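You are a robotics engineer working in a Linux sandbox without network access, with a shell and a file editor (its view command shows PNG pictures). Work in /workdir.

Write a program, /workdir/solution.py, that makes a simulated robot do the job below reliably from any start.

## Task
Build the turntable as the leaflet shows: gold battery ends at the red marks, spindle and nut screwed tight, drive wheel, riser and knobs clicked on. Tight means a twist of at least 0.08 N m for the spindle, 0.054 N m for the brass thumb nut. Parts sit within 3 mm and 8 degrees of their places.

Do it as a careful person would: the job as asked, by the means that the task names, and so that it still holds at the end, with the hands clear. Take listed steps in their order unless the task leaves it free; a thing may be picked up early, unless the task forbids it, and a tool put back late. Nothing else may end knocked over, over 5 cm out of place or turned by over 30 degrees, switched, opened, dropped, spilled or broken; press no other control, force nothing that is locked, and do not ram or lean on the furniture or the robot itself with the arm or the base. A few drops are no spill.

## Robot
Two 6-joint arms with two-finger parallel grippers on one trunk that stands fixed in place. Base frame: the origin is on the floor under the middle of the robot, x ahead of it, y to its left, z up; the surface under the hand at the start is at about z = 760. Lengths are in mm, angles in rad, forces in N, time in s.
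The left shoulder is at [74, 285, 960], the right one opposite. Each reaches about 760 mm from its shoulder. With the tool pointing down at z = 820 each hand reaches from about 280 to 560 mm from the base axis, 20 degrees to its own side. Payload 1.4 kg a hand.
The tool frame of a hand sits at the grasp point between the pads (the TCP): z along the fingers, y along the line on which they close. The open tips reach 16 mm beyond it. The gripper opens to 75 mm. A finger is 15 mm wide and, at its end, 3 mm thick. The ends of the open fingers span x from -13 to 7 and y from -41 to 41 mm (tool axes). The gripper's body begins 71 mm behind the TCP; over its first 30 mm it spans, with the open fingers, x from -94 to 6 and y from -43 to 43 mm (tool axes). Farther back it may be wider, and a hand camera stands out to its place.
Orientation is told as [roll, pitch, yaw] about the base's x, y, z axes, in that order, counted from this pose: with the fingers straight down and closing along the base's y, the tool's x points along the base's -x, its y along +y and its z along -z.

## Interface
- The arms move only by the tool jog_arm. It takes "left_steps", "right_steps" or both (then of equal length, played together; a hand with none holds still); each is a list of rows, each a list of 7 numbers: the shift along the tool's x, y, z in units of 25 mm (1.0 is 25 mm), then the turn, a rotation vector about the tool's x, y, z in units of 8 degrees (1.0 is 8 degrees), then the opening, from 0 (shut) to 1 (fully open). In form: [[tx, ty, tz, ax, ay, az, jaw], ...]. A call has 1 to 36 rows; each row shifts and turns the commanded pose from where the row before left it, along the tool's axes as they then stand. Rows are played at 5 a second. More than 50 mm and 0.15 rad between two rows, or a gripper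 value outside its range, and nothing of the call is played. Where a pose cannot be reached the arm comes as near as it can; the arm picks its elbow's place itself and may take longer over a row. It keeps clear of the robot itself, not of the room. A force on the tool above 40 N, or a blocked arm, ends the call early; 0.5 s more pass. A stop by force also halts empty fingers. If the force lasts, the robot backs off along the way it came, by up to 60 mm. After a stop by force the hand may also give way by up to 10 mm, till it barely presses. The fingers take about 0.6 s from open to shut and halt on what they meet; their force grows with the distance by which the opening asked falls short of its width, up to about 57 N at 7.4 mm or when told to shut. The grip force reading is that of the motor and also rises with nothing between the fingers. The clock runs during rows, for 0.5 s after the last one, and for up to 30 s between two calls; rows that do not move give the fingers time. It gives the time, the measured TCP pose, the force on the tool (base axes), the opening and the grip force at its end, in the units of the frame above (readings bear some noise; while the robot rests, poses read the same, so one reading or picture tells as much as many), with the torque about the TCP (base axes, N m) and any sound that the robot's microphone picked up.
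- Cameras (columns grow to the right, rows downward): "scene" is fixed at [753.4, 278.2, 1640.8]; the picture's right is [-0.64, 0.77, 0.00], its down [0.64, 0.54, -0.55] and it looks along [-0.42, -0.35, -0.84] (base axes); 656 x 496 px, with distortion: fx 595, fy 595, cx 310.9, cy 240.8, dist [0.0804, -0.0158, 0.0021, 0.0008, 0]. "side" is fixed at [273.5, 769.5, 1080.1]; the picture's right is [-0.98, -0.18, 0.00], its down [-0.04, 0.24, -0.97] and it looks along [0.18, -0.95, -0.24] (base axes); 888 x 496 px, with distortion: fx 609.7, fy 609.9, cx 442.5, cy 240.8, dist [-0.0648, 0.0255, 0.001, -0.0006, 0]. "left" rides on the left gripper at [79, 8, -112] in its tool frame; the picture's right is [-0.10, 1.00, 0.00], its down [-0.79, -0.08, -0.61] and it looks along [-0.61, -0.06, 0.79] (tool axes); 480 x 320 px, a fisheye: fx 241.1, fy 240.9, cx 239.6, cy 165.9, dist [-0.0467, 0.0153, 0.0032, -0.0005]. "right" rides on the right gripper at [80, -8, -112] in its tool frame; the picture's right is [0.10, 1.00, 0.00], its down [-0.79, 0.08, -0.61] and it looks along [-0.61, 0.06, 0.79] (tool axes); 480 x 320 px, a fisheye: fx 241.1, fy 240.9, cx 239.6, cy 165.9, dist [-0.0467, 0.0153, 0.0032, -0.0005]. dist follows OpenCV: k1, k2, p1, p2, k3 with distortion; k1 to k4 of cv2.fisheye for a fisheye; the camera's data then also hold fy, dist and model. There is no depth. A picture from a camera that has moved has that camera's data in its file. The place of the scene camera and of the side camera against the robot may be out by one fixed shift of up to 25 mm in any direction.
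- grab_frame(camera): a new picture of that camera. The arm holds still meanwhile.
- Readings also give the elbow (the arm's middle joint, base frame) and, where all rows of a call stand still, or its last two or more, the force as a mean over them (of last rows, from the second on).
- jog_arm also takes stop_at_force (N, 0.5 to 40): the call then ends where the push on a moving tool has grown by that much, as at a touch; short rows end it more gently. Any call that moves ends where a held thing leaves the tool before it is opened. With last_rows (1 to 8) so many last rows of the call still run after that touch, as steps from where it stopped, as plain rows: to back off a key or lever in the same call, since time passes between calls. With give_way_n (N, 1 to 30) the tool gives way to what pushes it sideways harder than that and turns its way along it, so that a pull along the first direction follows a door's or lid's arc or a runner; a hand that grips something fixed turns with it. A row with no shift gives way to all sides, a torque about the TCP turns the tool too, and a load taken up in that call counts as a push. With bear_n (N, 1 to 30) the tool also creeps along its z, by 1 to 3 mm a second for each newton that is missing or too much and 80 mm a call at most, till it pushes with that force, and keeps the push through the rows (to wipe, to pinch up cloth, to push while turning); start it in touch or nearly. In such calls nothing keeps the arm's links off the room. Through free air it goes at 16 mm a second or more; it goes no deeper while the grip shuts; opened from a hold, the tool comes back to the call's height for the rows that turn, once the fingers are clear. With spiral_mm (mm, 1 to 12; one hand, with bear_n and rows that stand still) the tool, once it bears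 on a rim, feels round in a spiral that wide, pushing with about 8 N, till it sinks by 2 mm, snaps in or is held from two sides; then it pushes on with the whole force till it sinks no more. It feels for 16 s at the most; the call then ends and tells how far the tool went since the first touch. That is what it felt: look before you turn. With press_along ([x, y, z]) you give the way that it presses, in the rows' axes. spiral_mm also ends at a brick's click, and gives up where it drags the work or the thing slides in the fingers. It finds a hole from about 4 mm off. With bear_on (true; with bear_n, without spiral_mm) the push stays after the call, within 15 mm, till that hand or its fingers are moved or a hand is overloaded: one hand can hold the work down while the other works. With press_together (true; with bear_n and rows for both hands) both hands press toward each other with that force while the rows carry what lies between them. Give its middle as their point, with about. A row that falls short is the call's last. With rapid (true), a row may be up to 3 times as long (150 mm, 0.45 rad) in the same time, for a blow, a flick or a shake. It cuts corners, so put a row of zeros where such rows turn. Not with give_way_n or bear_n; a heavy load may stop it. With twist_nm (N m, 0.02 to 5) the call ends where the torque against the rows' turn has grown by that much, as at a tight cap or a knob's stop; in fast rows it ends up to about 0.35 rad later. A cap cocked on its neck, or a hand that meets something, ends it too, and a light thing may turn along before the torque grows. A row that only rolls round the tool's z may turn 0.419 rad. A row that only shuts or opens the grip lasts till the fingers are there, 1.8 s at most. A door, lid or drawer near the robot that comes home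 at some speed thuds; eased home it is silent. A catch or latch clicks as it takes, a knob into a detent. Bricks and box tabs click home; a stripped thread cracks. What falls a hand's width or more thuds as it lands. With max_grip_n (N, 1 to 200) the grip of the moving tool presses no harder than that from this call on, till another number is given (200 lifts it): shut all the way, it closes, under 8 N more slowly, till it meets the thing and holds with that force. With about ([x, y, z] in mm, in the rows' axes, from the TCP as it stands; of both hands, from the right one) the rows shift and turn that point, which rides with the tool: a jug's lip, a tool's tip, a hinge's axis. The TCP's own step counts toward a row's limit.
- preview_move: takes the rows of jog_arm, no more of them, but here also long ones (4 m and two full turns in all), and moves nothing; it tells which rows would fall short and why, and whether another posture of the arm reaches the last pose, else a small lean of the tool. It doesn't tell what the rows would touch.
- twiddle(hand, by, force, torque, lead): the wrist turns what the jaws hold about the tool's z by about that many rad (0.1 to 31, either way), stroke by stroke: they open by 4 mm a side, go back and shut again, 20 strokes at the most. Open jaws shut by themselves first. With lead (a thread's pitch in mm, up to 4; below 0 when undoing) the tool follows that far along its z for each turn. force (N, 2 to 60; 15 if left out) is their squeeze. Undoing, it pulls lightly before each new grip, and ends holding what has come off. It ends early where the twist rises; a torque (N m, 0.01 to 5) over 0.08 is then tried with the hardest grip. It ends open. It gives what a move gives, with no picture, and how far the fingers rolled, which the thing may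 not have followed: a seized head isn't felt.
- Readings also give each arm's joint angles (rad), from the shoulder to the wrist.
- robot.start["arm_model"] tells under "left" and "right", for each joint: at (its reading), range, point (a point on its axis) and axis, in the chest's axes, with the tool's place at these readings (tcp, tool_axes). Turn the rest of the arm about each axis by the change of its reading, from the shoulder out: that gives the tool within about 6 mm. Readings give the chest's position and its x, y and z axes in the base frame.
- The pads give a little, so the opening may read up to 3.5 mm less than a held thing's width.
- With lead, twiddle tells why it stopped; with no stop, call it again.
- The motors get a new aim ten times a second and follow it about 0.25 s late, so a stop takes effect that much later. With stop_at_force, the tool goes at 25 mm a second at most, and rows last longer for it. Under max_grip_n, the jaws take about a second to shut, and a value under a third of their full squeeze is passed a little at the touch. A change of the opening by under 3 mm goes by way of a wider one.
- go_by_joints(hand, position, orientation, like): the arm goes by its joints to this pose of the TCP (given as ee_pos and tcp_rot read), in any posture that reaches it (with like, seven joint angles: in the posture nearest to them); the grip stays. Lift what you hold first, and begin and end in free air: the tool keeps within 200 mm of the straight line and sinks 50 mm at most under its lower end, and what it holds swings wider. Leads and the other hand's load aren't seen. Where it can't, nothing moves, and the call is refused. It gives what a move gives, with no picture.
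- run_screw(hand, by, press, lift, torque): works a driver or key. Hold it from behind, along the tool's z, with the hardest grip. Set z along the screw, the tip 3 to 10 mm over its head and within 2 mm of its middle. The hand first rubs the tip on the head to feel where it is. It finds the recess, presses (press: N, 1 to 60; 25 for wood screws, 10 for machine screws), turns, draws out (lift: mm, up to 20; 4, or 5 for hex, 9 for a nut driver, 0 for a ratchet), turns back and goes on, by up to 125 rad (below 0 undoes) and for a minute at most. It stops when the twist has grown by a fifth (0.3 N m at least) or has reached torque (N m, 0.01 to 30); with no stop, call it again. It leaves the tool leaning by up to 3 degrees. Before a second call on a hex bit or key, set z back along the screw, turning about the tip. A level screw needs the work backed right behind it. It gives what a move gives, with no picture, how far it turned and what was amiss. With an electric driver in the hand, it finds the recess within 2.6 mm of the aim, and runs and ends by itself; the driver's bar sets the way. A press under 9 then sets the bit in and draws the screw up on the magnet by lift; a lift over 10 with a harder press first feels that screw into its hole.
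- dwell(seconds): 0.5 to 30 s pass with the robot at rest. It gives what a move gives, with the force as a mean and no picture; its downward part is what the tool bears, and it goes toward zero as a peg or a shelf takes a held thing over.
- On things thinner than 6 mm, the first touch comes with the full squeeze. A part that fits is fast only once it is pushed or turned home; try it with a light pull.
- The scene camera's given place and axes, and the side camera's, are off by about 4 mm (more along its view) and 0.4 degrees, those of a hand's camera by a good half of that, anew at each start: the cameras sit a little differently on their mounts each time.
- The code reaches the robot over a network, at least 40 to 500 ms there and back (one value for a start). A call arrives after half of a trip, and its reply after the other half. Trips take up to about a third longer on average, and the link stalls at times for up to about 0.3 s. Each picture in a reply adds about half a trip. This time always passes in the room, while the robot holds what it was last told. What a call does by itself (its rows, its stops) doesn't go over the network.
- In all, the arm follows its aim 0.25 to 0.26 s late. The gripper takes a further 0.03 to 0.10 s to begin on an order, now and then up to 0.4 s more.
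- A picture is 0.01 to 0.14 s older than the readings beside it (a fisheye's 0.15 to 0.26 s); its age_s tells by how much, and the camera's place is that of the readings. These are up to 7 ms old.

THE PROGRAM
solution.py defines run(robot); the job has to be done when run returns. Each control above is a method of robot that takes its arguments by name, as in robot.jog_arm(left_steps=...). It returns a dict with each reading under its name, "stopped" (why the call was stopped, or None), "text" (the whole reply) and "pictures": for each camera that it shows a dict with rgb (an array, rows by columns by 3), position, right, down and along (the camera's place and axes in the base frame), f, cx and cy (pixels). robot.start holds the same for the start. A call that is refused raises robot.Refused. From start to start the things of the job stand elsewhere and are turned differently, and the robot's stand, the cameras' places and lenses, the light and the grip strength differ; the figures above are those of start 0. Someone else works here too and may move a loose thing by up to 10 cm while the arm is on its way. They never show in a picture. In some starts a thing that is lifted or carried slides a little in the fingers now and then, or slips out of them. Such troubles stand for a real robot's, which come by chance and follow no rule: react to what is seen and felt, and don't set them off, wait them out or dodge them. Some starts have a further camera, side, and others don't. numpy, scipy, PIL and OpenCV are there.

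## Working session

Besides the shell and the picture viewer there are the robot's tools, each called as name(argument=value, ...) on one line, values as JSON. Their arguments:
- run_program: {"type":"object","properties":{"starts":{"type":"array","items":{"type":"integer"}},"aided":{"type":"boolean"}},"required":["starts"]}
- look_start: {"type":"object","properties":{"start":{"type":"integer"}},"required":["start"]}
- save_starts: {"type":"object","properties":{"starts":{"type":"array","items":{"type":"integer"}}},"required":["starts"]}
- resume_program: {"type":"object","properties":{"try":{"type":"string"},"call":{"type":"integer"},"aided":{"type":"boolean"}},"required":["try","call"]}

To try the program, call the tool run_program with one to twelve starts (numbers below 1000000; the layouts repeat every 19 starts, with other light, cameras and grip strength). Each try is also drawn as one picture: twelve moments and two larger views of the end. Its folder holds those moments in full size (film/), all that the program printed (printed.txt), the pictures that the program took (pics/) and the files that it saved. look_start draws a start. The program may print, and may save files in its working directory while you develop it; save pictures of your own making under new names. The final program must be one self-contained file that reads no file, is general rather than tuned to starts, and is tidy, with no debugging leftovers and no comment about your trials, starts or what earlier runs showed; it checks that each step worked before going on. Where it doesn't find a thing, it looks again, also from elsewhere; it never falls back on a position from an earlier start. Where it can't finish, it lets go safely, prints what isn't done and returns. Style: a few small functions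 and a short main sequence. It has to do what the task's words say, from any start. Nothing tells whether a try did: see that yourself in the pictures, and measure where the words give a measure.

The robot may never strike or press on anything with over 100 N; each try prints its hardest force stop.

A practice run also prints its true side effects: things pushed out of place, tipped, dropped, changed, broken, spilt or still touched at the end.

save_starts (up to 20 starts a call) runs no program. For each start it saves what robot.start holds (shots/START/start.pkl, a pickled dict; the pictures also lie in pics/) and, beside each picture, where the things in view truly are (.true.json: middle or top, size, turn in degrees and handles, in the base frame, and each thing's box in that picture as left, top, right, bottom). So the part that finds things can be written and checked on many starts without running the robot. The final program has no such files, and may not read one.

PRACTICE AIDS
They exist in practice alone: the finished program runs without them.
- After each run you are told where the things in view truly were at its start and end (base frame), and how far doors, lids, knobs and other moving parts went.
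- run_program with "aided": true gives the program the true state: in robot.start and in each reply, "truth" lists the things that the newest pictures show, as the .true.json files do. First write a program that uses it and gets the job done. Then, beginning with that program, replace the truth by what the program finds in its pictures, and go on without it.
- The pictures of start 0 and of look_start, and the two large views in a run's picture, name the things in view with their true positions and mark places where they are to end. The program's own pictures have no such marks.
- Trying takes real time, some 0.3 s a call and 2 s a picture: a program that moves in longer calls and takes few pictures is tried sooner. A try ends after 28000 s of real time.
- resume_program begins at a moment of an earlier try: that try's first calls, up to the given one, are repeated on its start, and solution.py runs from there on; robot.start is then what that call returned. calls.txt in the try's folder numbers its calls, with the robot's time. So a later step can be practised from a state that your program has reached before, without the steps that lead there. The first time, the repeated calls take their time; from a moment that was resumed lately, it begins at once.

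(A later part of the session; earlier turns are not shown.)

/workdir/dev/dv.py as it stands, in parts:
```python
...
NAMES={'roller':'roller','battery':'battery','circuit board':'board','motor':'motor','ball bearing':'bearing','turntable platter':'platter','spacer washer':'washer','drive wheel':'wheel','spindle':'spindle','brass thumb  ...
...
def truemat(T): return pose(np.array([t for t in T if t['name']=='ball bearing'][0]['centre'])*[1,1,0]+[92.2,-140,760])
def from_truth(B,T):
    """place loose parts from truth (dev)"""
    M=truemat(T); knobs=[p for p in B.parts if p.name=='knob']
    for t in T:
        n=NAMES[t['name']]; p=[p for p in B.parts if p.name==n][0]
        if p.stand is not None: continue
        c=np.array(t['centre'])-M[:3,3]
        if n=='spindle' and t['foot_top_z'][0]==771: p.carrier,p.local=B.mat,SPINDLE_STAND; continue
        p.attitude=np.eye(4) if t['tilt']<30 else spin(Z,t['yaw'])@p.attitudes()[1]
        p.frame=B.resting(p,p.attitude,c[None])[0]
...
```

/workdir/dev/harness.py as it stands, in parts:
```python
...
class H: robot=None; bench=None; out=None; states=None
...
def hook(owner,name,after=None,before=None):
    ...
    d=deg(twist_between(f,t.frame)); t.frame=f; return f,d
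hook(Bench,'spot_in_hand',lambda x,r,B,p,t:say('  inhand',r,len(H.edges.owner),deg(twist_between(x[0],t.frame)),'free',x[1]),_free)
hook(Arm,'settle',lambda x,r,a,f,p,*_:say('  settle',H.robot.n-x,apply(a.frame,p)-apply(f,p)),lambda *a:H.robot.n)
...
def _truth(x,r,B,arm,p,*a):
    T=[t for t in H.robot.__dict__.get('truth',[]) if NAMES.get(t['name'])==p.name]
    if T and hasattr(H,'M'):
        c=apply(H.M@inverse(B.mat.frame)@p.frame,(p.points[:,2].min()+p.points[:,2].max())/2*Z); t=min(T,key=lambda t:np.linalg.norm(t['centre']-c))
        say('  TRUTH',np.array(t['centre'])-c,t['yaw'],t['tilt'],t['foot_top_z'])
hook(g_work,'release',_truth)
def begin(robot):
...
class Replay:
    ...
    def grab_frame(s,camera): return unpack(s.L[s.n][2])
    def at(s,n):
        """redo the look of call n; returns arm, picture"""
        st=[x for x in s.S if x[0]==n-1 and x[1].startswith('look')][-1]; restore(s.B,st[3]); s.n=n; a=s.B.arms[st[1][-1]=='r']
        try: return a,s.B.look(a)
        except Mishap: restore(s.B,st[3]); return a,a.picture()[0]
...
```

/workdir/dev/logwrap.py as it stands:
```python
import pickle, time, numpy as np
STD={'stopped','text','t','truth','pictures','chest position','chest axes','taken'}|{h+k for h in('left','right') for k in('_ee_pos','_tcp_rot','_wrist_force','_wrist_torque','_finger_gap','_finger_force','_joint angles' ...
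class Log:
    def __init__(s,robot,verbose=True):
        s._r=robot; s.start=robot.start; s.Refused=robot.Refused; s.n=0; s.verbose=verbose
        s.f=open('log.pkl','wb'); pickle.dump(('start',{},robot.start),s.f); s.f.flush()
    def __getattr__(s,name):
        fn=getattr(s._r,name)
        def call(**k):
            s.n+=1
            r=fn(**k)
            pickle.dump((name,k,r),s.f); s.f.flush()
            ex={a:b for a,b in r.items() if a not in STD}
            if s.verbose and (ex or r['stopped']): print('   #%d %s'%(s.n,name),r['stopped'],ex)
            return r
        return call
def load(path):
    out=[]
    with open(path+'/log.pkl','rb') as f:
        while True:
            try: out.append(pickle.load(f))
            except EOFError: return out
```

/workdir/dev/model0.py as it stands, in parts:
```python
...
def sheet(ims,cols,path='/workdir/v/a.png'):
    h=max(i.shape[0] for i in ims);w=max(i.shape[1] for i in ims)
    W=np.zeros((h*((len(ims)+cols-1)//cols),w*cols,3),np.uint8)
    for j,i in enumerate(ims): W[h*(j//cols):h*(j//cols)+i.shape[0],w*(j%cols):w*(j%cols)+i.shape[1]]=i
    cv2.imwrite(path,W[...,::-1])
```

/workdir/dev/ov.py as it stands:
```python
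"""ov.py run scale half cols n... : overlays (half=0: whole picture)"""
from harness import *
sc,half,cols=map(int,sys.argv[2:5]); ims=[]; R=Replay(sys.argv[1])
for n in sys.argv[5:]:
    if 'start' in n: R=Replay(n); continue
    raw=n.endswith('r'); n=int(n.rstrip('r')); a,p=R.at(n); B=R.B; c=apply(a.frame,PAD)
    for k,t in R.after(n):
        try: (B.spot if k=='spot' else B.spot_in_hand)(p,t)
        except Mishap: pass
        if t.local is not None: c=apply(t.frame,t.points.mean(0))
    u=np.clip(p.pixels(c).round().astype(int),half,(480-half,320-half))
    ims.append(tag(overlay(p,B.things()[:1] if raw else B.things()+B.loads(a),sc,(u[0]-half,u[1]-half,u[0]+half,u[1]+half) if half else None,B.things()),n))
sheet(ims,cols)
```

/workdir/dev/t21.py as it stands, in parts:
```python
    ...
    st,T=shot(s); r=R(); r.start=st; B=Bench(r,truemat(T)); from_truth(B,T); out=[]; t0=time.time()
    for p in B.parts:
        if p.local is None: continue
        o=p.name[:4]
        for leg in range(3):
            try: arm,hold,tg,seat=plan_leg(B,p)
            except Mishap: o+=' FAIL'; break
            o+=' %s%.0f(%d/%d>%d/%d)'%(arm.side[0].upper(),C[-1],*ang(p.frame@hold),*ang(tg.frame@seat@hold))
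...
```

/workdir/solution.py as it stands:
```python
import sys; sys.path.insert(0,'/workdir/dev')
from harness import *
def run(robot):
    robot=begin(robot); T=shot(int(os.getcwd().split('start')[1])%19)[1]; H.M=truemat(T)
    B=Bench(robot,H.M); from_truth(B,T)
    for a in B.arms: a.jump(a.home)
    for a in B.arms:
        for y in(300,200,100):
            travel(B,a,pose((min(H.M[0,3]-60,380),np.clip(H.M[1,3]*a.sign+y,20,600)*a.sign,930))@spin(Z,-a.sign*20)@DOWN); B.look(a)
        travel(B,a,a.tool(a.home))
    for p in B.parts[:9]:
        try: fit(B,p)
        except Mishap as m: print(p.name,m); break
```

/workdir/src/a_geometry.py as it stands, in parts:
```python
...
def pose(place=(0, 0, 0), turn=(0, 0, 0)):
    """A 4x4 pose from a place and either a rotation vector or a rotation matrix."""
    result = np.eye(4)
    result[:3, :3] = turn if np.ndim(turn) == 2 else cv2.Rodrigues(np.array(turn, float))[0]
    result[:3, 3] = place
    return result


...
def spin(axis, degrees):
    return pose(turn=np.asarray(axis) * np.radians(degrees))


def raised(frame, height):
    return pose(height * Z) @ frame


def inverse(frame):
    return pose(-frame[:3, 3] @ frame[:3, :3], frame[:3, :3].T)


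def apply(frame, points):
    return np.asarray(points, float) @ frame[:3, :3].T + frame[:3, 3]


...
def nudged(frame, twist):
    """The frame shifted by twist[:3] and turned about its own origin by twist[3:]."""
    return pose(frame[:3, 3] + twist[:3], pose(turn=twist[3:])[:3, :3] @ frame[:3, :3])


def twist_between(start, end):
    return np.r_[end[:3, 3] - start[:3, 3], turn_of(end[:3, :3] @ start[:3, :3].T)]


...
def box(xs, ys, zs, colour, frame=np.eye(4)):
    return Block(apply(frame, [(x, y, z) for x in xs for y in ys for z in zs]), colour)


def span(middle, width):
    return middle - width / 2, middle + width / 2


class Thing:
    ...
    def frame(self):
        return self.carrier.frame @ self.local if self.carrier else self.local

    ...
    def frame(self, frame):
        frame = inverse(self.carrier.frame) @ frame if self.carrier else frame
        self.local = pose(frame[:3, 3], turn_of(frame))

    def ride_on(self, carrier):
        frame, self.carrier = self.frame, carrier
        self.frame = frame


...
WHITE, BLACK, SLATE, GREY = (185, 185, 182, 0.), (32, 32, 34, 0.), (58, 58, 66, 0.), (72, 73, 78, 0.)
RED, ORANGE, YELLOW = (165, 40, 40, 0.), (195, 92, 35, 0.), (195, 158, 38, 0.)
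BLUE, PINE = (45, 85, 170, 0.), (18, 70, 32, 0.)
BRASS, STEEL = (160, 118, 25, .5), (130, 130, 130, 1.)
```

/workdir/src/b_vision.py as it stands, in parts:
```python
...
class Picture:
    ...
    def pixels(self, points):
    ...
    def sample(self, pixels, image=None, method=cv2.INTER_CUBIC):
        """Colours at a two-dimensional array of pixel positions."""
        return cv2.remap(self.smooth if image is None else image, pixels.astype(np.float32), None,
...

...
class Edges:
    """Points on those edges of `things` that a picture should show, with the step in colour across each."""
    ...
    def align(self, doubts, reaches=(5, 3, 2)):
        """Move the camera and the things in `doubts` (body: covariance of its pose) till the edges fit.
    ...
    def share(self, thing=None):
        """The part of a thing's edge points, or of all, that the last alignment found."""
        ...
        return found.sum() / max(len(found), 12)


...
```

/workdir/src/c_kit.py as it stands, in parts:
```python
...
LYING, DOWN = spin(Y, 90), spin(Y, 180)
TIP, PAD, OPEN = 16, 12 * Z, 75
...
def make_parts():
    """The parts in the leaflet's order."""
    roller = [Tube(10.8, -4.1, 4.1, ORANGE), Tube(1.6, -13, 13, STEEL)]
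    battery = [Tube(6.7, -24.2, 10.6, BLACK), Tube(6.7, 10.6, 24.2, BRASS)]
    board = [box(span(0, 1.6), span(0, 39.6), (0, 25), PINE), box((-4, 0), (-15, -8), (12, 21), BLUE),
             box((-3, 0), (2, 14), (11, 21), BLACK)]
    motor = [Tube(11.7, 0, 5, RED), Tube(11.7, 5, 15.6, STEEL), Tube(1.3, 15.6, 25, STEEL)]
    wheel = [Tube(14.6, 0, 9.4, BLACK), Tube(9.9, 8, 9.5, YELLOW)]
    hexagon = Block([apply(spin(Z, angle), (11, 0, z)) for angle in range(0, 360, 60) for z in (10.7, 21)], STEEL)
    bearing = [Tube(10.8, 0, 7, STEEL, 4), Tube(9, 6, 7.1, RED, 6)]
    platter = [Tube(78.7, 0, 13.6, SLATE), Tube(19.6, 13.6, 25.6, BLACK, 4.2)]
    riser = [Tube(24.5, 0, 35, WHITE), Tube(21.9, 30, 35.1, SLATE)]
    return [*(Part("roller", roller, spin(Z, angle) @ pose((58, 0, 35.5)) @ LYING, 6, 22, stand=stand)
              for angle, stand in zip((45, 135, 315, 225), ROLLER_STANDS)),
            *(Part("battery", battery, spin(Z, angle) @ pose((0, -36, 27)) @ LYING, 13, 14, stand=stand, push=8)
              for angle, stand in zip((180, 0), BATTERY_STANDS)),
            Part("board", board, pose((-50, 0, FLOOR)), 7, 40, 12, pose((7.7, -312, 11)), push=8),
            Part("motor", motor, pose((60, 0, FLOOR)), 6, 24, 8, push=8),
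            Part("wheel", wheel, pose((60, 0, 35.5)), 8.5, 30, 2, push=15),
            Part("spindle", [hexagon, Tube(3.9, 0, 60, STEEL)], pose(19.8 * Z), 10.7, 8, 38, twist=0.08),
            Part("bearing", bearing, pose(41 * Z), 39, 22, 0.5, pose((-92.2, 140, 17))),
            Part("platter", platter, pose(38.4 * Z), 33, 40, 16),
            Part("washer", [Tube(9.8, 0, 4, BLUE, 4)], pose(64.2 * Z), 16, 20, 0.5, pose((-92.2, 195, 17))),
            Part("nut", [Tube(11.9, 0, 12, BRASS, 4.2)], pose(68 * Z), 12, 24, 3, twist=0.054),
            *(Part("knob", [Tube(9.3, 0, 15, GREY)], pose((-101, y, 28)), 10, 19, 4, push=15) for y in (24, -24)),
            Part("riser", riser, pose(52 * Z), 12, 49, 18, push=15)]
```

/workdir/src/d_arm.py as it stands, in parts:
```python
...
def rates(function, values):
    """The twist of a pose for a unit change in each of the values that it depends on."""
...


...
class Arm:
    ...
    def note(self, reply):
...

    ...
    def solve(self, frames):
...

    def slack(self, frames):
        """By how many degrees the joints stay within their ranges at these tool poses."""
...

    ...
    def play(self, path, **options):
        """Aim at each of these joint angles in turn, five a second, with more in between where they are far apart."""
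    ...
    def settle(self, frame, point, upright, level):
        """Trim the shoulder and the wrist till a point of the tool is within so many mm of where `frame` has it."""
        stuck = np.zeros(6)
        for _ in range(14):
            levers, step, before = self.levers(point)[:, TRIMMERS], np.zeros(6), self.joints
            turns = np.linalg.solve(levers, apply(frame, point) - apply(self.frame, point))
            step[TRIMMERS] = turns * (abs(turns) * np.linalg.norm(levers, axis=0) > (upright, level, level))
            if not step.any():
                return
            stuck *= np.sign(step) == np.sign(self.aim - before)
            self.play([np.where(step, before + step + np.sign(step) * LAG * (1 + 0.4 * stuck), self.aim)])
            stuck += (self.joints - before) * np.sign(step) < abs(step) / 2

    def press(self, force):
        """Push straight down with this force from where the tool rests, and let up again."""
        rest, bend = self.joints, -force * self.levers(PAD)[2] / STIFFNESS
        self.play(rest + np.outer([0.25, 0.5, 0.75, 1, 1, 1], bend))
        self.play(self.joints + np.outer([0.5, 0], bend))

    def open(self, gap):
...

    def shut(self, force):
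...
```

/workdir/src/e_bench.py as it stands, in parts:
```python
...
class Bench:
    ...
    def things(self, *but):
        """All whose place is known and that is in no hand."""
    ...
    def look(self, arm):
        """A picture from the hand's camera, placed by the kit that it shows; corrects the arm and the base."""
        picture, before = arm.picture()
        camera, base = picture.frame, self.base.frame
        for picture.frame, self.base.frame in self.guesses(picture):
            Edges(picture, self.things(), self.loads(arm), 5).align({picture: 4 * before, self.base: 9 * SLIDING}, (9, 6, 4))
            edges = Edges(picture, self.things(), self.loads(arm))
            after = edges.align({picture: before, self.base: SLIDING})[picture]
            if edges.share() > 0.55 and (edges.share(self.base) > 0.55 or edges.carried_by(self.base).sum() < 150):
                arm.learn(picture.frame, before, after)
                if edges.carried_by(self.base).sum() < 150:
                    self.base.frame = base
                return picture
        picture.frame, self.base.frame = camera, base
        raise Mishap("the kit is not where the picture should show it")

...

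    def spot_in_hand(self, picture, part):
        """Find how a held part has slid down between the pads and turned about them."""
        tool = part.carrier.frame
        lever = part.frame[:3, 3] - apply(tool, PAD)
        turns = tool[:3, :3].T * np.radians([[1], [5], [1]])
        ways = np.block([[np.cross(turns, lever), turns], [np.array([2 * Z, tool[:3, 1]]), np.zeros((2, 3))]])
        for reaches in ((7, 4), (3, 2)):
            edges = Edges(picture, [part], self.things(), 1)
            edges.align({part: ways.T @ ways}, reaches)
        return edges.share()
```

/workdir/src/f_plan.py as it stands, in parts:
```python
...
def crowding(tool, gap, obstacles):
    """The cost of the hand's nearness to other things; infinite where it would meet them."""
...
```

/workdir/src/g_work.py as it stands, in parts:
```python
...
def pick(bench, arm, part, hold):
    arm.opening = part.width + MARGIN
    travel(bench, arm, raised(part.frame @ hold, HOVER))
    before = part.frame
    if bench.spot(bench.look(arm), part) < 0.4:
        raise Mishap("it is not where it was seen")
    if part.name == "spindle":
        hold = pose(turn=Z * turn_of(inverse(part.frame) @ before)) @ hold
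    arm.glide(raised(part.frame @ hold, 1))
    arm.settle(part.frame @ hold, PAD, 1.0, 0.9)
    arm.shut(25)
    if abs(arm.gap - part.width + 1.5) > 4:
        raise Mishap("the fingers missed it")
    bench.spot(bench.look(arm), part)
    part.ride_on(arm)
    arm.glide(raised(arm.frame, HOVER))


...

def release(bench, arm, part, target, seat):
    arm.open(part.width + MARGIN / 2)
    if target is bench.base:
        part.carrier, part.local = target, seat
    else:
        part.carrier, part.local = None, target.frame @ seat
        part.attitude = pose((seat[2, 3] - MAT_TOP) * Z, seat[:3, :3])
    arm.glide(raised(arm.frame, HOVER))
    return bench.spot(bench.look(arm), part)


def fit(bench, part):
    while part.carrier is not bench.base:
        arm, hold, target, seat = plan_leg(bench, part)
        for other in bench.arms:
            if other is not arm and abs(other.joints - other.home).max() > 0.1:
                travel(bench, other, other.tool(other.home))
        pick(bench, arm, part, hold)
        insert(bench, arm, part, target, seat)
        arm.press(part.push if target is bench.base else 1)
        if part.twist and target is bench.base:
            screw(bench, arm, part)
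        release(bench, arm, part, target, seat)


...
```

View /workdir/v/a.png

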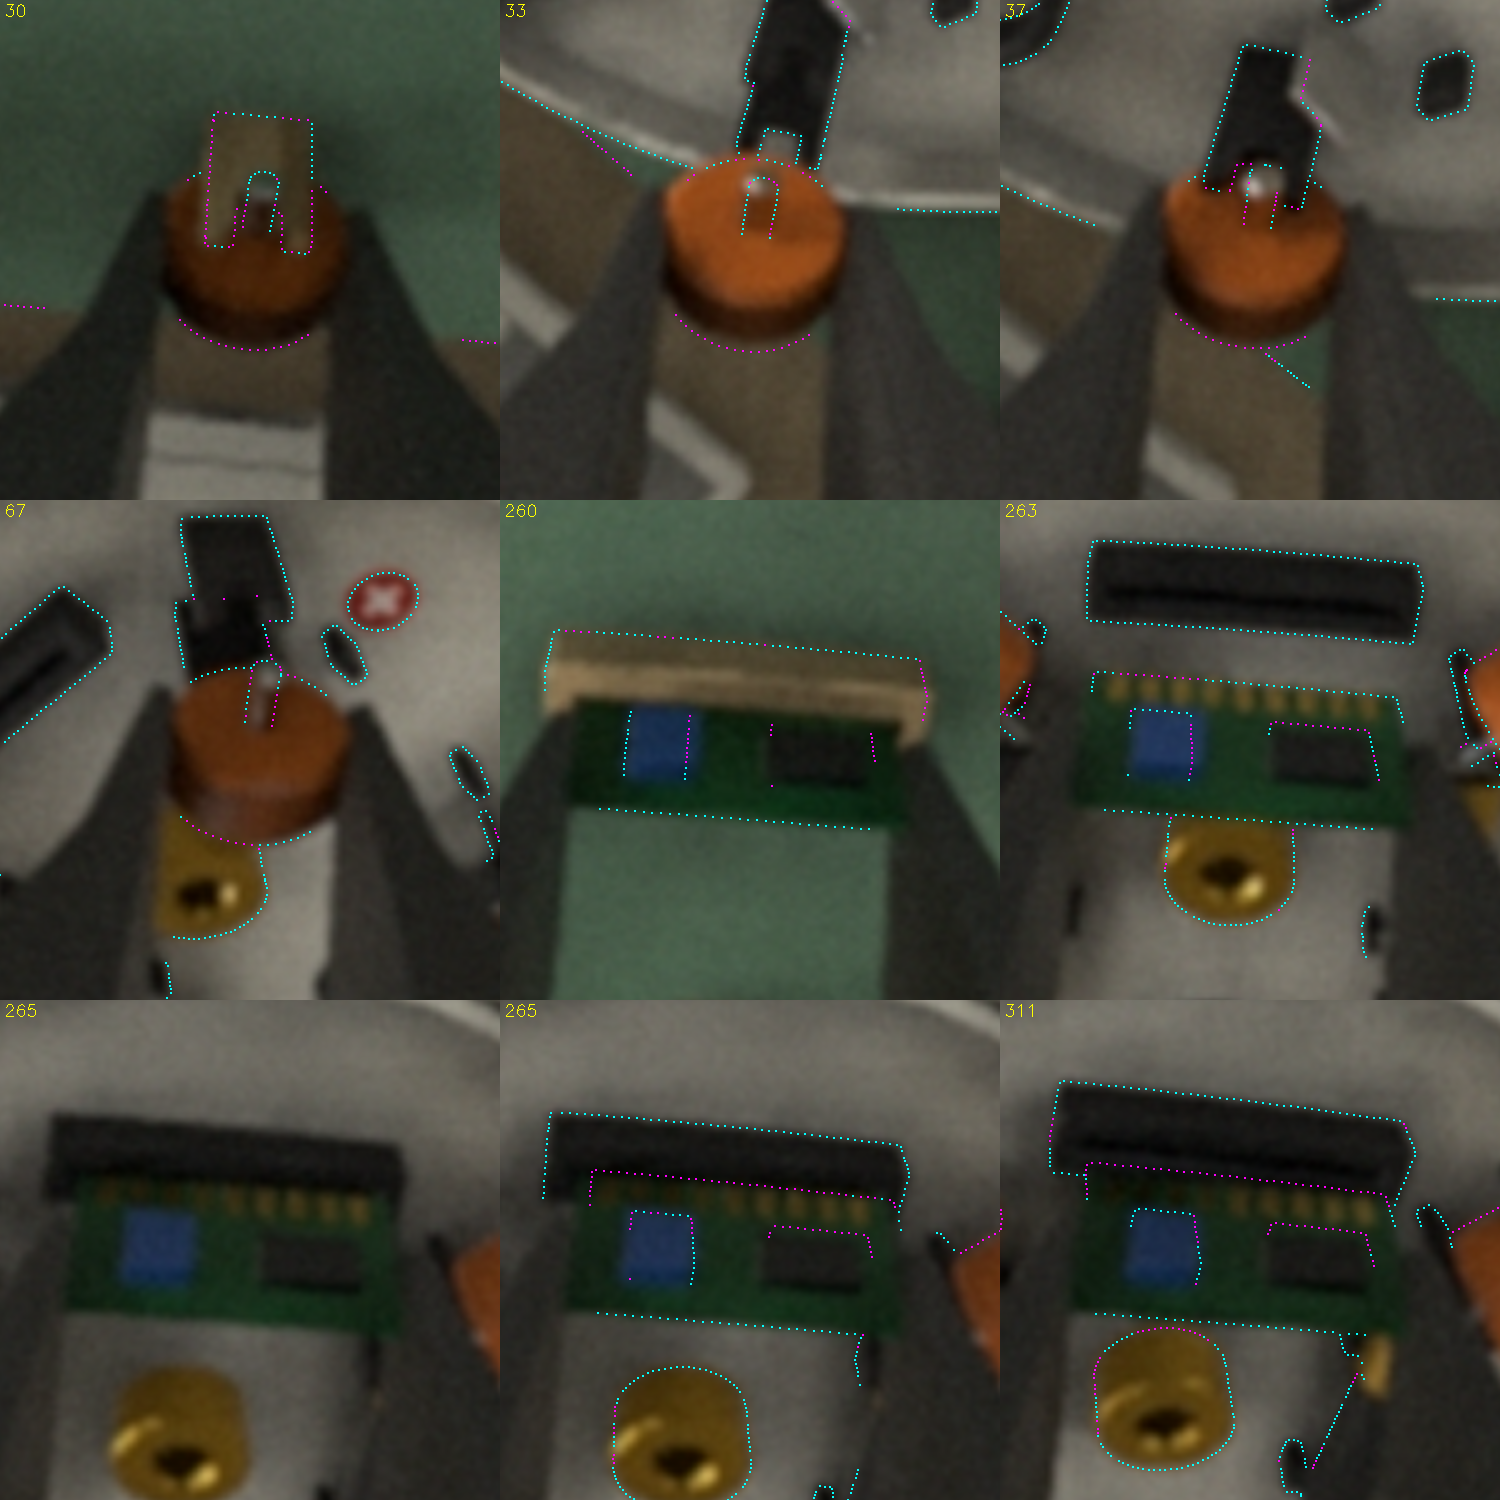

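```bash
cd /workdir/dev && cat >> harness.py <<'E'
def rectify(p,F,u,v,ur,vr,o=(0,0,0),sc=12,gain=1.6):
    """view of the plane o+a*u+b*v of frame F with a 5 mm grid"""
    a,b=np.meshgrid(np.arange(*ur,1/sc),np.arange(vr[1],vr[0],-1/sc))
    im=(p.sample(p.pixels(apply(F,np.add(o,a[...,None]*u+b[...,None]*v))),p.rgb)*gain).clip(0,255).astype(np.uint8)
    for x in range(-100,100,5):
        for y in range(-100,100,5): cv2.circle(im,(round((x-ur[0])*sc),round((vr[1]-y)*sc)),2 if x==0 or y==0 else 1,(255,0,0) if x==0 or y==0 else (255,255,255),-1)
    return im
E
python3 - <<'E' >/dev/null
from harness import *
R=Replay('008_start0'); B=R.B; b=B.parts[6]; ims=[]
for n in(251,260):
    a,p=R.at(n); F=B.mat.frame@b.stand
    ims+=[rectify(p,F,Y,Z,(-27,27),(-5,32),(x,0,0)) for x in(-.8,-4)]
loc=inverse(a.frame)@F
for n in(263,):
    a,p=R.at(n); F=a.frame@loc
    ims+=[rectify(p,F,Y,Z,(-27,27),(-5,32),(x,0,0)) for x in(-.8,)]
    ims+=[rectify(p,B.base.frame,Y,X,(-27,27),(-18,19),(-50,0,26.2),gain=3)]
sheet(ims,2)
E
```

```text
(no output)
```

View /workdir/v/a.png

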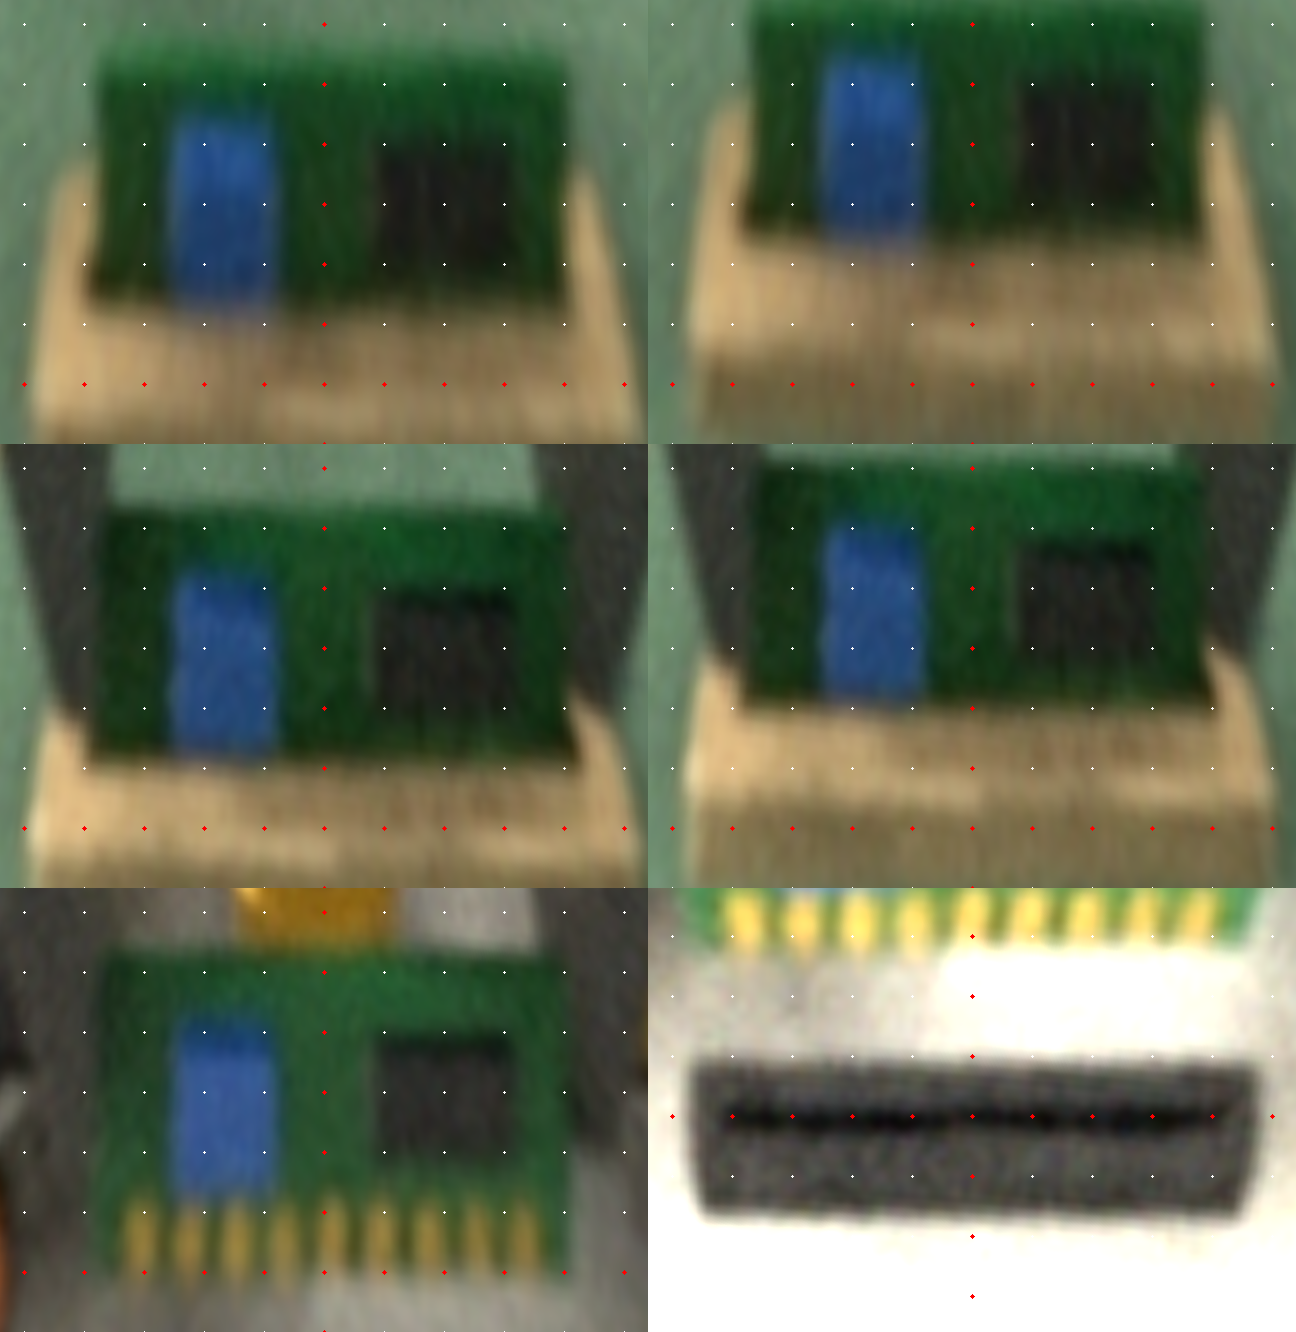

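```bash
cd /workdir && python3 - <<'E'
s=open('src/c_kit.py').read()
a=s.index('    board = [box'); b=s.index('    motor = [')
s=s[:a]+'''    board = [box(span(0, 1.6), span(0, 39.6), (0, 25), PINE), box((-4.2, 0), (-13.2, -4.8), (10, 21.5), BLUE),
             box((-2.4, 0), (3.5, 15), (11.2, 19.8), BLACK), box((-0.9, 0), (-17.3, 17.3), (0, 6), GILT)]
'''+s[b:]
s=s.replace("pose((58, 0, 35.5)) @ LYING, 6, 22","pose((58, 0, 37)) @ LYING, 14, 22").replace("pose((0, -36, 27)) @ LYING, 13,","pose((0, -36, 26)) @ LYING, 14.5,")
s=s.replace("pose((7.7, -312, 11))","pose((7.5, -312, 11))")
open('src/c_kit.py','w').write(s)
s=open('src/a_geometry.py').read()
s=s.replace("(195, 92, 35, 0.)","(165, 75, 28, .5)").replace("BLUE, PINE = (45, 85, 170, 0.), (18, 70, 32, 0.)","BLUE, PINE, GILT = (45, 85, 170, 0.), (18, 70, 32, 0.), (75, 80, 35, 0.)")
open('src/a_geometry.py','w').write(s)
E
cd dev; python3 ov.py 008_start12 2 0 2 145 151 008_start0 30 83 >/dev/null
```

```text
(no output)
```

View /workdir/v/a.png

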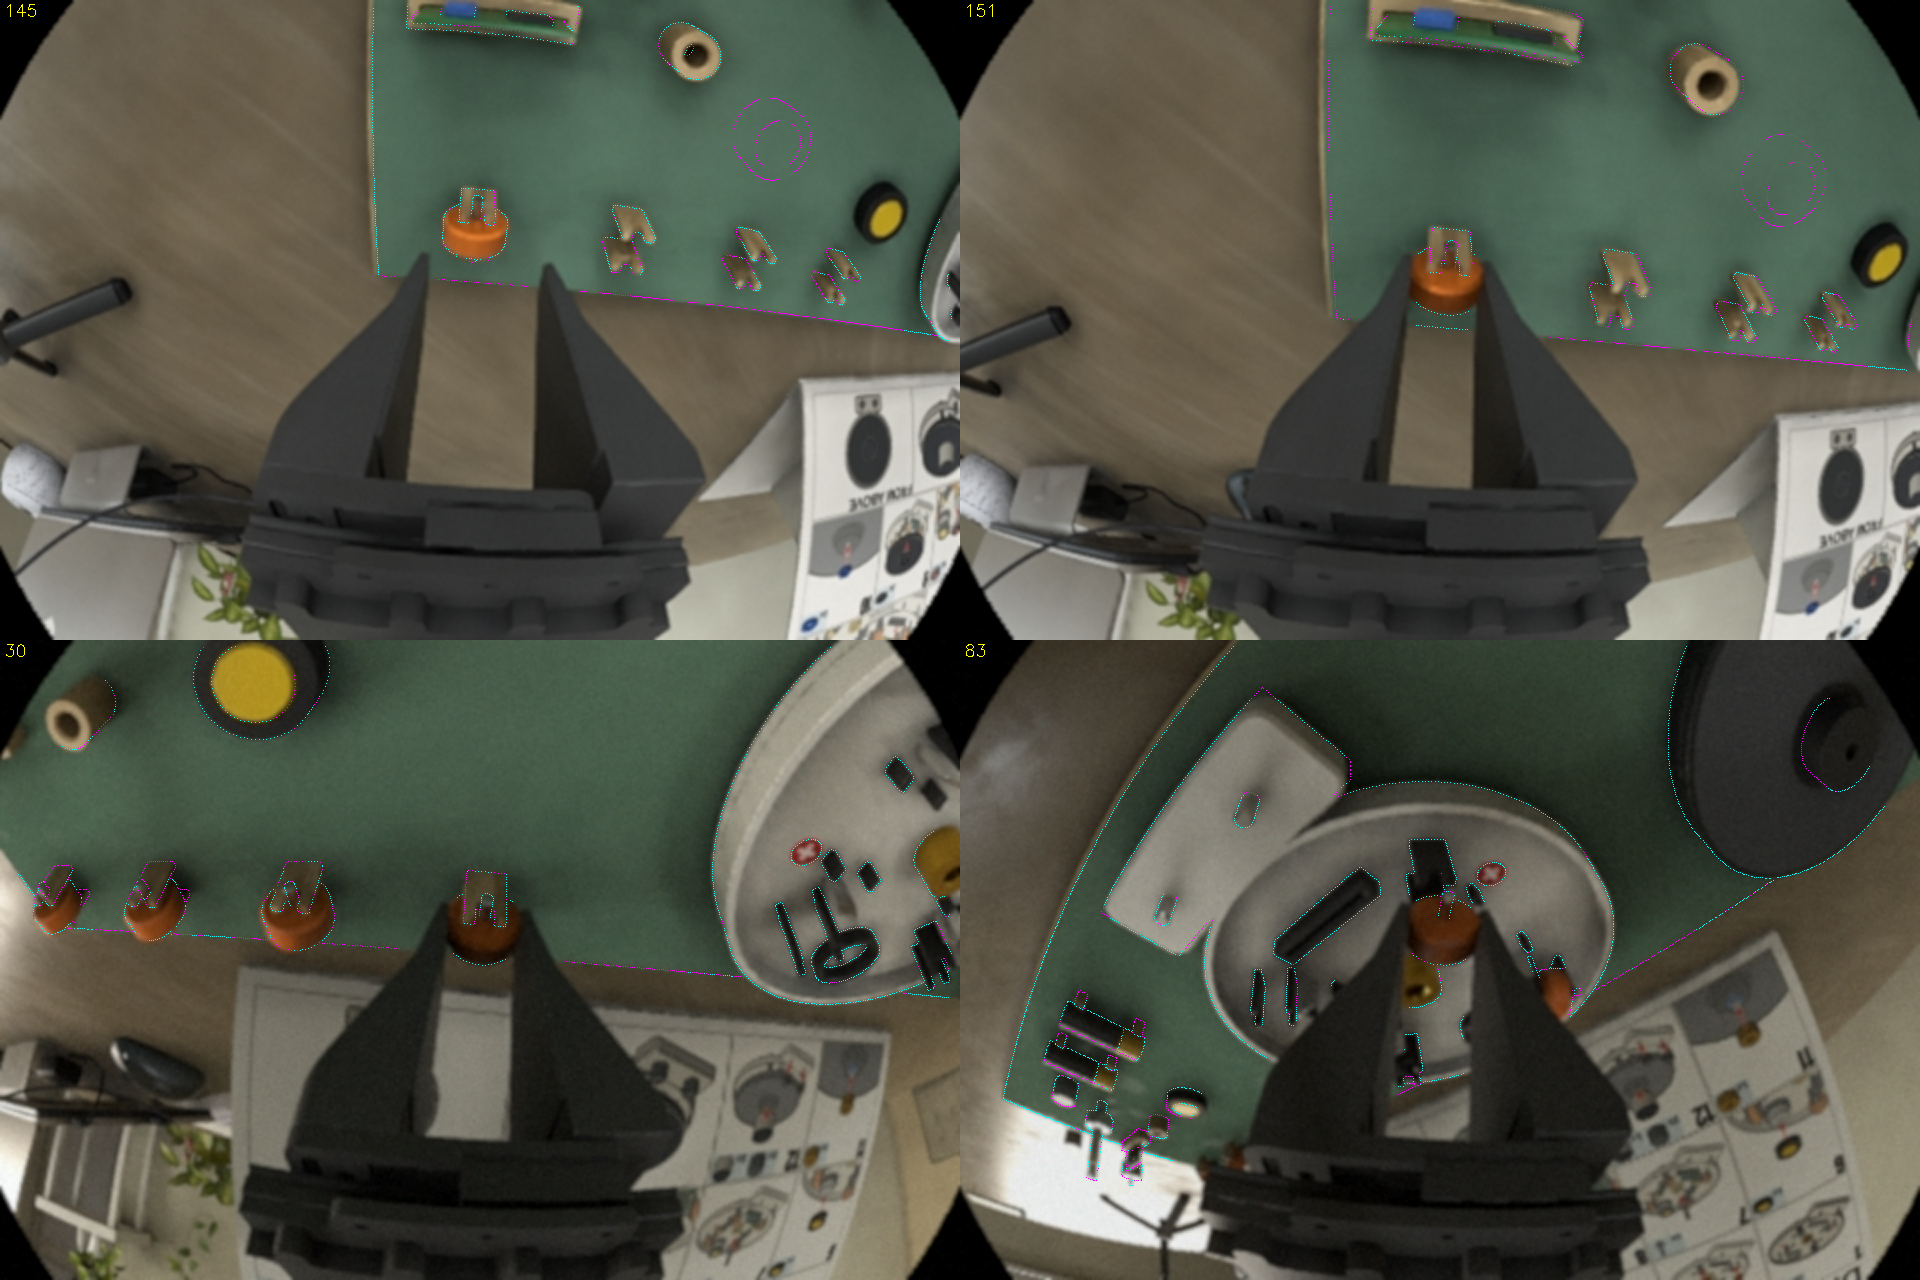

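```bash
cd /workdir && cat > dev/ed.py <<'E'
"""tiny edit helpers"""
import glob
def _f(k): return glob.glob('/workdir/src/%s_*.py'%k)[0] if len(k)==1 else '/workdir/'+k
def rep(k,old,new):
    s=open(_f(k)).read(); assert s.count(old)==1,(k,s.count(old),old); open(_f(k),'w').write(s.replace(old,new))
def fn(k,name,new):
    """replace a whole def/class by name"""
    import ast
    s=open(_f(k)).read(); N=[n for n in ast.walk(ast.parse(s)) if isinstance(n,(ast.FunctionDef,ast.ClassDef)) and n.name==name]; assert len(N)==1,(name,len(N))
    L=s.split('\n'); n=N[0]; a=min([n.lineno]+[d.lineno for d in n.decorator_list])-1; b=n.end_lineno
    if not new.strip():
        while b<len(L) and not L[b].strip(): b+=1
    L[a:b]=new.strip('\n').split('\n') if new.strip() else []; open(_f(k),'w').write('\n'.join(L))
E
cd dev && python3 - <<'E'
from ed import *
rep('e','edges.share() > 0.55 and','edges.share() > 0.42 and')
fn('e','spot_in_hand','''
    def spot_in_hand(self, picture, part):
        """Find whether a held part has slid down between the pads or turned about them."""
        tool, believed = part.carrier.frame, part.frame
        ways = np.array([np.r_[2 * Z, 0, 0, 0],
                         np.r_[np.cross(tool[:3, 1], believed[:3, 3] - apply(tool, PAD)), tool[:3, 1]] / 20])
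        shares = []
        for freedom, reaches in ((0, (2,)), (1, (7, 4)), (1, (3, 2))):
            edges = Edges(picture, [part], self.things(), 1)
            edges.align({part: freedom * ways.T @ ways}, reaches)
            shares.append(edges.share())
        if shares[-1] < shares[0] + 0.2:
            part.frame = believed
        return max(shares)
''')
rep('d','if not step.any():','if not step.any() or stuck.max() > 3:')
rep('g','''    part.ride_on(arm)
''','''    part.ride_on(arm)
    part.local = nudged(inverse(hold), twist_between(inverse(hold), part.local) * (1, 0, 1, 0, 1, 0))
''')
rep('g','''def release(''','''def swing(bench, arm, part, hold):
    """The turns about the part's axis, in degrees and clockwise, that the hand can go through with this hold."""
    obstacles, angles = bench.obstacles(part), [0]
    for step in (10, -10) * 16:
        angle = max(angles) + step if step > 0 else min(angles) + step
        tool = part.frame @ spin(Z, angle) @ hold
        if len(angles) < 17 and arm.slack(tool) > 5 and crowding(tool, part.width + MARGIN, obstacles) < 2:
            angles.append(angle)
    return max(angles), min(angles)


def screw(bench, arm, part, seat):
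    hold, angle = inverse(part.local), 0
    first, last = swing(bench, arm, part, hold)
    note("swing", first, last)
    tight = 0

    def arc(start, end, height):
        return arm.solve(np.array([raised(bench.base.frame @ seat, height) @ spin(Z, each) @ hold
                                   for each in np.linspace(start, end, 2 + abs(end - start) // 7)]))

    for stroke in range(40):
        height = (part.frame - bench.base.frame @ seat)[2, 3]
        path = arc(angle, last, height)
        arm.follow(np.vstack([path, path[-1:], path[-1:]]), 5)
        torque = arm.reply[arm.side + "_wrist_torque"][2]
        note("stroke", stroke, (part.frame - bench.base.frame @ seat)[2, 3], torque, arm.force, np.degrees(arm.aim - arm.joints))
        arm.play([arm.joints])
        bench.look(arm)
        height = (part.frame - bench.base.frame @ seat)[2, 3]
        truth(bench, arm, part)
        tight += abs(torque) > 0.12
        if tight > 1:
            return
        arm.open(part.width + MARGIN)
        arm.follow(arc(last, first, height))
        arm.settle(raised(bench.base.frame @ seat, height) @ spin(Z, first) @ hold, PAD, 1.5, 1.5)
        arm.shut(25 if part.name == "spindle" else 8)
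        angle = first


def truth(*what):
    pass


def release(''')
rep('g','screw(bench, arm, part)','screw(bench, arm, part, seat)')
fn('d','follow','''
    def follow(self, path, force=0):
        """Take the joints along a path, each aimed ahead by the lag that its friction causes, pushing down with a force."""
        aims = path + LAG * np.clip(np.diff([self.joints, *path], axis=0) / np.radians(0.1), -1, 1)
        self.play(aims + [self.bend(joints, force) for joints in path] if force else aims)
''')
fn('d','levers','''
    def levers(self, point, joints=None):
        """How far a point of the tool moves for a unit turn of each joint."""
        return rates(lambda angles: self.tool(angles) @ pose(point), self.joints if joints is None else joints)[:3]

    def bend(self, joints, force):
        """How far the aim must lie beyond the joints for the pads to push straight down with this force."""
        return -force * self.levers(PAD, joints)[2] / STIFFNESS
''')
rep('d','rest, bend = self.joints, -force * self.levers(PAD)[2] / STIFFNESS','rest, bend = self.joints, self.bend(self.joints, force)')
rep('dev/harness.py',"hook(g_work,'release',_truth)","hook(g_work,'release',_truth); g_work.truth=lambda *a:_truth(0,0,*a)")
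rep('solution.py','''    for p in B.parts[:9]:
''','''    for p in B.parts:
        if p.local is None: continue
        if p.stand is None and p.name!='knob':
            T=[t for t in robot.grab_frame(camera='scene')['truth'] if NAMES[t['name']]==p.name]
            from_truth(B,T,H.M)
''')
rep('dev/dv.py','def from_truth(B,T):','def from_truth(B,T,M=None):')
rep('dev/dv.py','M=truemat(T); knobs','M=truemat(T) if M is None else M; knobs')
E
```

```text
(no output)
```

run_program(starts=[0,12,2], aided=true)

```text
start 0: the program ran to its end; ended at 608 s after 405 calls; force stops 0; side effects: none; picture: runs/009_start0/film.png
truly, at the start (base frame, mm): roller middle [532.0, -142.0, 783.0], turned -90.0 degrees; roller middle [532.0, -198.0, 783.0], turned -90.0 degrees; roller middle [532.0, -254.0, 783.0], turned -90.0 degrees; roller middle [532.0, -310.0, 783.0], turned -90.0 degrees; battery middle [378.0, -141.0, 779.0], turned -90.0 degrees; battery middle [378.0, -193.0, 779.0], turned -90.0 degrees; circuit board middle [456.0, -312.0, 784.0], turned -90.0 degrees; motor middle [492.0, -431.0, 772.0], turned -37.0 degrees; ball bearing middle [358.0, 140.0, 780.0], turned -90.0 degrees; turntable platter middle [480.0, 210.0, 782.0], turned -90.0 degrees; spacer washer middle [358.0, 195.0, 779.0], turned -90.0 degrees; drive wheel middle [458.0, -197.0, 774.0], turned -90.0 degrees; spindle middle [411.0, -262.0, 799.0], turned -171.0 degrees; brass thumb nut middle [317.0, 164.0, 766.0], turned -115.0 degrees; display riser middle [334.0, 288.0, 786.0], turned 95.0 degrees; control knob middle [378.0, -250.0, 776.0], turned -90.0 degrees
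truly, at the end (base frame, mm): roller middle [508.0, 40.0, 797.0], turned -44.0 degrees; roller middle [426.0, 41.0, 797.0], turned -136.0 degrees; roller middle [508.0, -41.0, 797.0], turned -136.0 degrees; roller middle [426.0, -41.0, 797.0], turned -46.0 degrees; battery middle [467.0, 36.0, 786.0], turned 90.0 degrees; battery middle [467.0, -37.0, 786.0], turned -90.0 degrees; circuit board middle [415.0, 0.0, 793.0], turned -90.0 degrees; motor middle [527.0, -1.0, 791.0], turned 31.0 degrees; ball bearing middle [358.0, 140.0, 780.0], turned -90.0 degrees; turntable platter middle [480.0, 210.0, 782.0], turned -90.0 degrees; spacer washer middle [358.0, 195.0, 779.0], turned -90.0 degrees; drive wheel middle [527.0, -1.0, 801.0], turned -18.0 degrees; spindle middle [467.0, 0.0, 816.0], turned -9.0 degrees; brass thumb nut middle [317.0, 164.0, 766.0], turned -115.0 degrees; display riser middle [334.0, 288.0, 786.0], turned 95.0 degrees; control knob middle [378.0, -250.0, 776.0], turned -90.0 degrees
spindle stopped in row 6 (right hand): the held thing left the tool; the commanded pose is now the measured one

start 12: the program ran to its end; ended at 342 s after 246 calls; force stops 0; side effects: none; picture: runs/009_start12/film.png
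truly, at the start (base frame, mm): roller middle [432.0, 8.0, 783.0], turned -90.0 degrees; roller middle [432.0, -48.0, 783.0], turned -90.0 degrees; roller middle [432.0, -104.0, 783.0], turned -90.0 degrees; roller middle [432.0, -160.0, 783.0], turned -90.0 degrees; battery middle [278.0, 9.0, 779.0], turned -90.0 degrees; battery middle [278.0, -43.0, 779.0], turned -90.0 degrees; circuit board middle [356.0, -162.0, 784.0], turned -90.0 degrees; motor middle [193.0, 136.0, 772.0], turned -86.0 degrees; ball bearing middle [258.0, 290.0, 780.0], turned -90.0 degrees; turntable platter middle [380.0, 360.0, 782.0], turned -90.0 degrees; spacer washer middle [258.0, 345.0, 779.0], turned -90.0 degrees; drive wheel middle [380.0, -59.0, 774.0], turned -59.0 degrees; spindle middle [327.0, -129.0, 799.0], turned -14.0 degrees; brass thumb nut middle [185.0, 442.0, 766.0], turned 69.0 degrees; display riser middle [327.0, 550.0, 777.0], turned 29.0 degrees; control knob middle [184.0, -80.0, 767.0], turned -48.0 degrees
truly, at the end (base frame, mm): roller middle [408.0, 191.0, 797.0], turned -45.0 degrees; roller middle [326.0, 191.0, 797.0], turned -135.0 degrees; roller middle [409.0, 109.0, 797.0], turned -135.0 degrees; roller middle [326.0, 109.0, 797.0], turned -45.0 degrees; battery middle [366.0, 186.0, 786.0], turned 90.0 degrees; battery middle [367.0, 114.0, 786.0], turned -90.0 degrees; circuit board middle [315.0, 150.0, 793.0], turned -90.0 degrees; motor middle [193.0, 136.0, 772.0], turned -86.0 degrees; ball bearing middle [258.0, 290.0, 780.0], turned -90.0 degrees; turntable platter middle [380.0, 360.0, 782.0], turned -90.0 degrees; spacer washer middle [258.0, 345.0, 779.0], turned -90.0 degrees; drive wheel middle [380.0, -59.0, 774.0], turned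 -59.0 degrees; spindle middle [327.0, -129.0, 799.0], turned -14.0 degrees; brass thumb nut middle [185.0, 442.0, 766.0], turned 69.0 degrees; display riser middle [327.0, 550.0, 777.0], turned 29.0 degrees; control knob middle [184.0, -80.0, 767.0], turned -48.0 degrees
motor it is not where it was seen

start 2: the program ran to its end; ended at 313 s after 246 calls; force stops 0; side effects: turn circuit is still touched; picture: runs/009_start2/film.png
truly, at the start (base frame, mm): roller middle [482.0, -42.0, 783.0], turned -90.0 degrees; roller middle [482.0, -98.0, 783.0], turned -90.0 degrees; roller middle [482.0, -154.0, 783.0], turned -90.0 degrees; roller middle [482.0, -210.0, 783.0], turned -90.0 degrees; battery middle [328.0, -41.0, 779.0], turned -90.0 degrees; battery middle [328.0, -93.0, 779.0], turned -90.0 degrees; circuit board middle [406.0, -212.0, 784.0], turned -90.0 degrees; motor middle [233.0, -21.0, 772.0], turned 130.0 degrees; ball bearing middle [308.0, 240.0, 780.0], turned -90.0 degrees; turntable platter middle [430.0, 310.0, 782.0], turned -90.0 degrees; spacer washer middle [308.0, 295.0, 779.0], turned -90.0 degrees; drive wheel middle [408.0, -97.0, 774.0], turned -90.0 degrees; spindle middle [408.0, -152.0, 801.0], turned -90.0 degrees; brass thumb nut middle [232.0, 267.0, 766.0], turned 10.0 degrees; display riser middle [289.0, 416.0, 786.0], turned -132.0 degrees; control knob middle [234.0, -117.0, 767.0], turned -170.0 degrees
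truly, at the end (base frame, mm): roller middle [458.0, 141.0, 797.0], turned -45.0 degrees; roller middle [376.0, 141.0, 797.0], turned 45.0 degrees; roller middle [458.0, 60.0, 797.0], turned -135.0 degrees; roller middle [376.0, 58.0, 797.0], turned -45.0 degrees; battery middle [416.0, 136.0, 786.0], turned 90.0 degrees; battery middle [418.0, 64.0, 786.0], turned -90.0 degrees; circuit board middle [366.0, 100.0, 806.0], turned -91.0 degrees; motor middle [233.0, -21.0, 772.0], turned 130.0 degrees; ball bearing middle [308.0, 240.0, 780.0], turned -90.0 degrees; turntable platter middle [430.0, 310.0, 782.0], turned -90.0 degrees; spacer washer middle [308.0, 295.0, 779.0], turned -90.0 degrees; drive wheel middle [408.0, -97.0, 774.0], turned -90.0 degrees; spindle middle [408.0, -152.0, 801.0], turned -90.0 degrees; brass thumb nut middle [232.0, 267.0, 766.0], turned 10.0 degrees; display riser middle [289.0, 416.0, 786.0], turned -132.0 degrees; control knob middle [234.0, -117.0, 767.0], turned -170.0 degrees
board it does not go in
```

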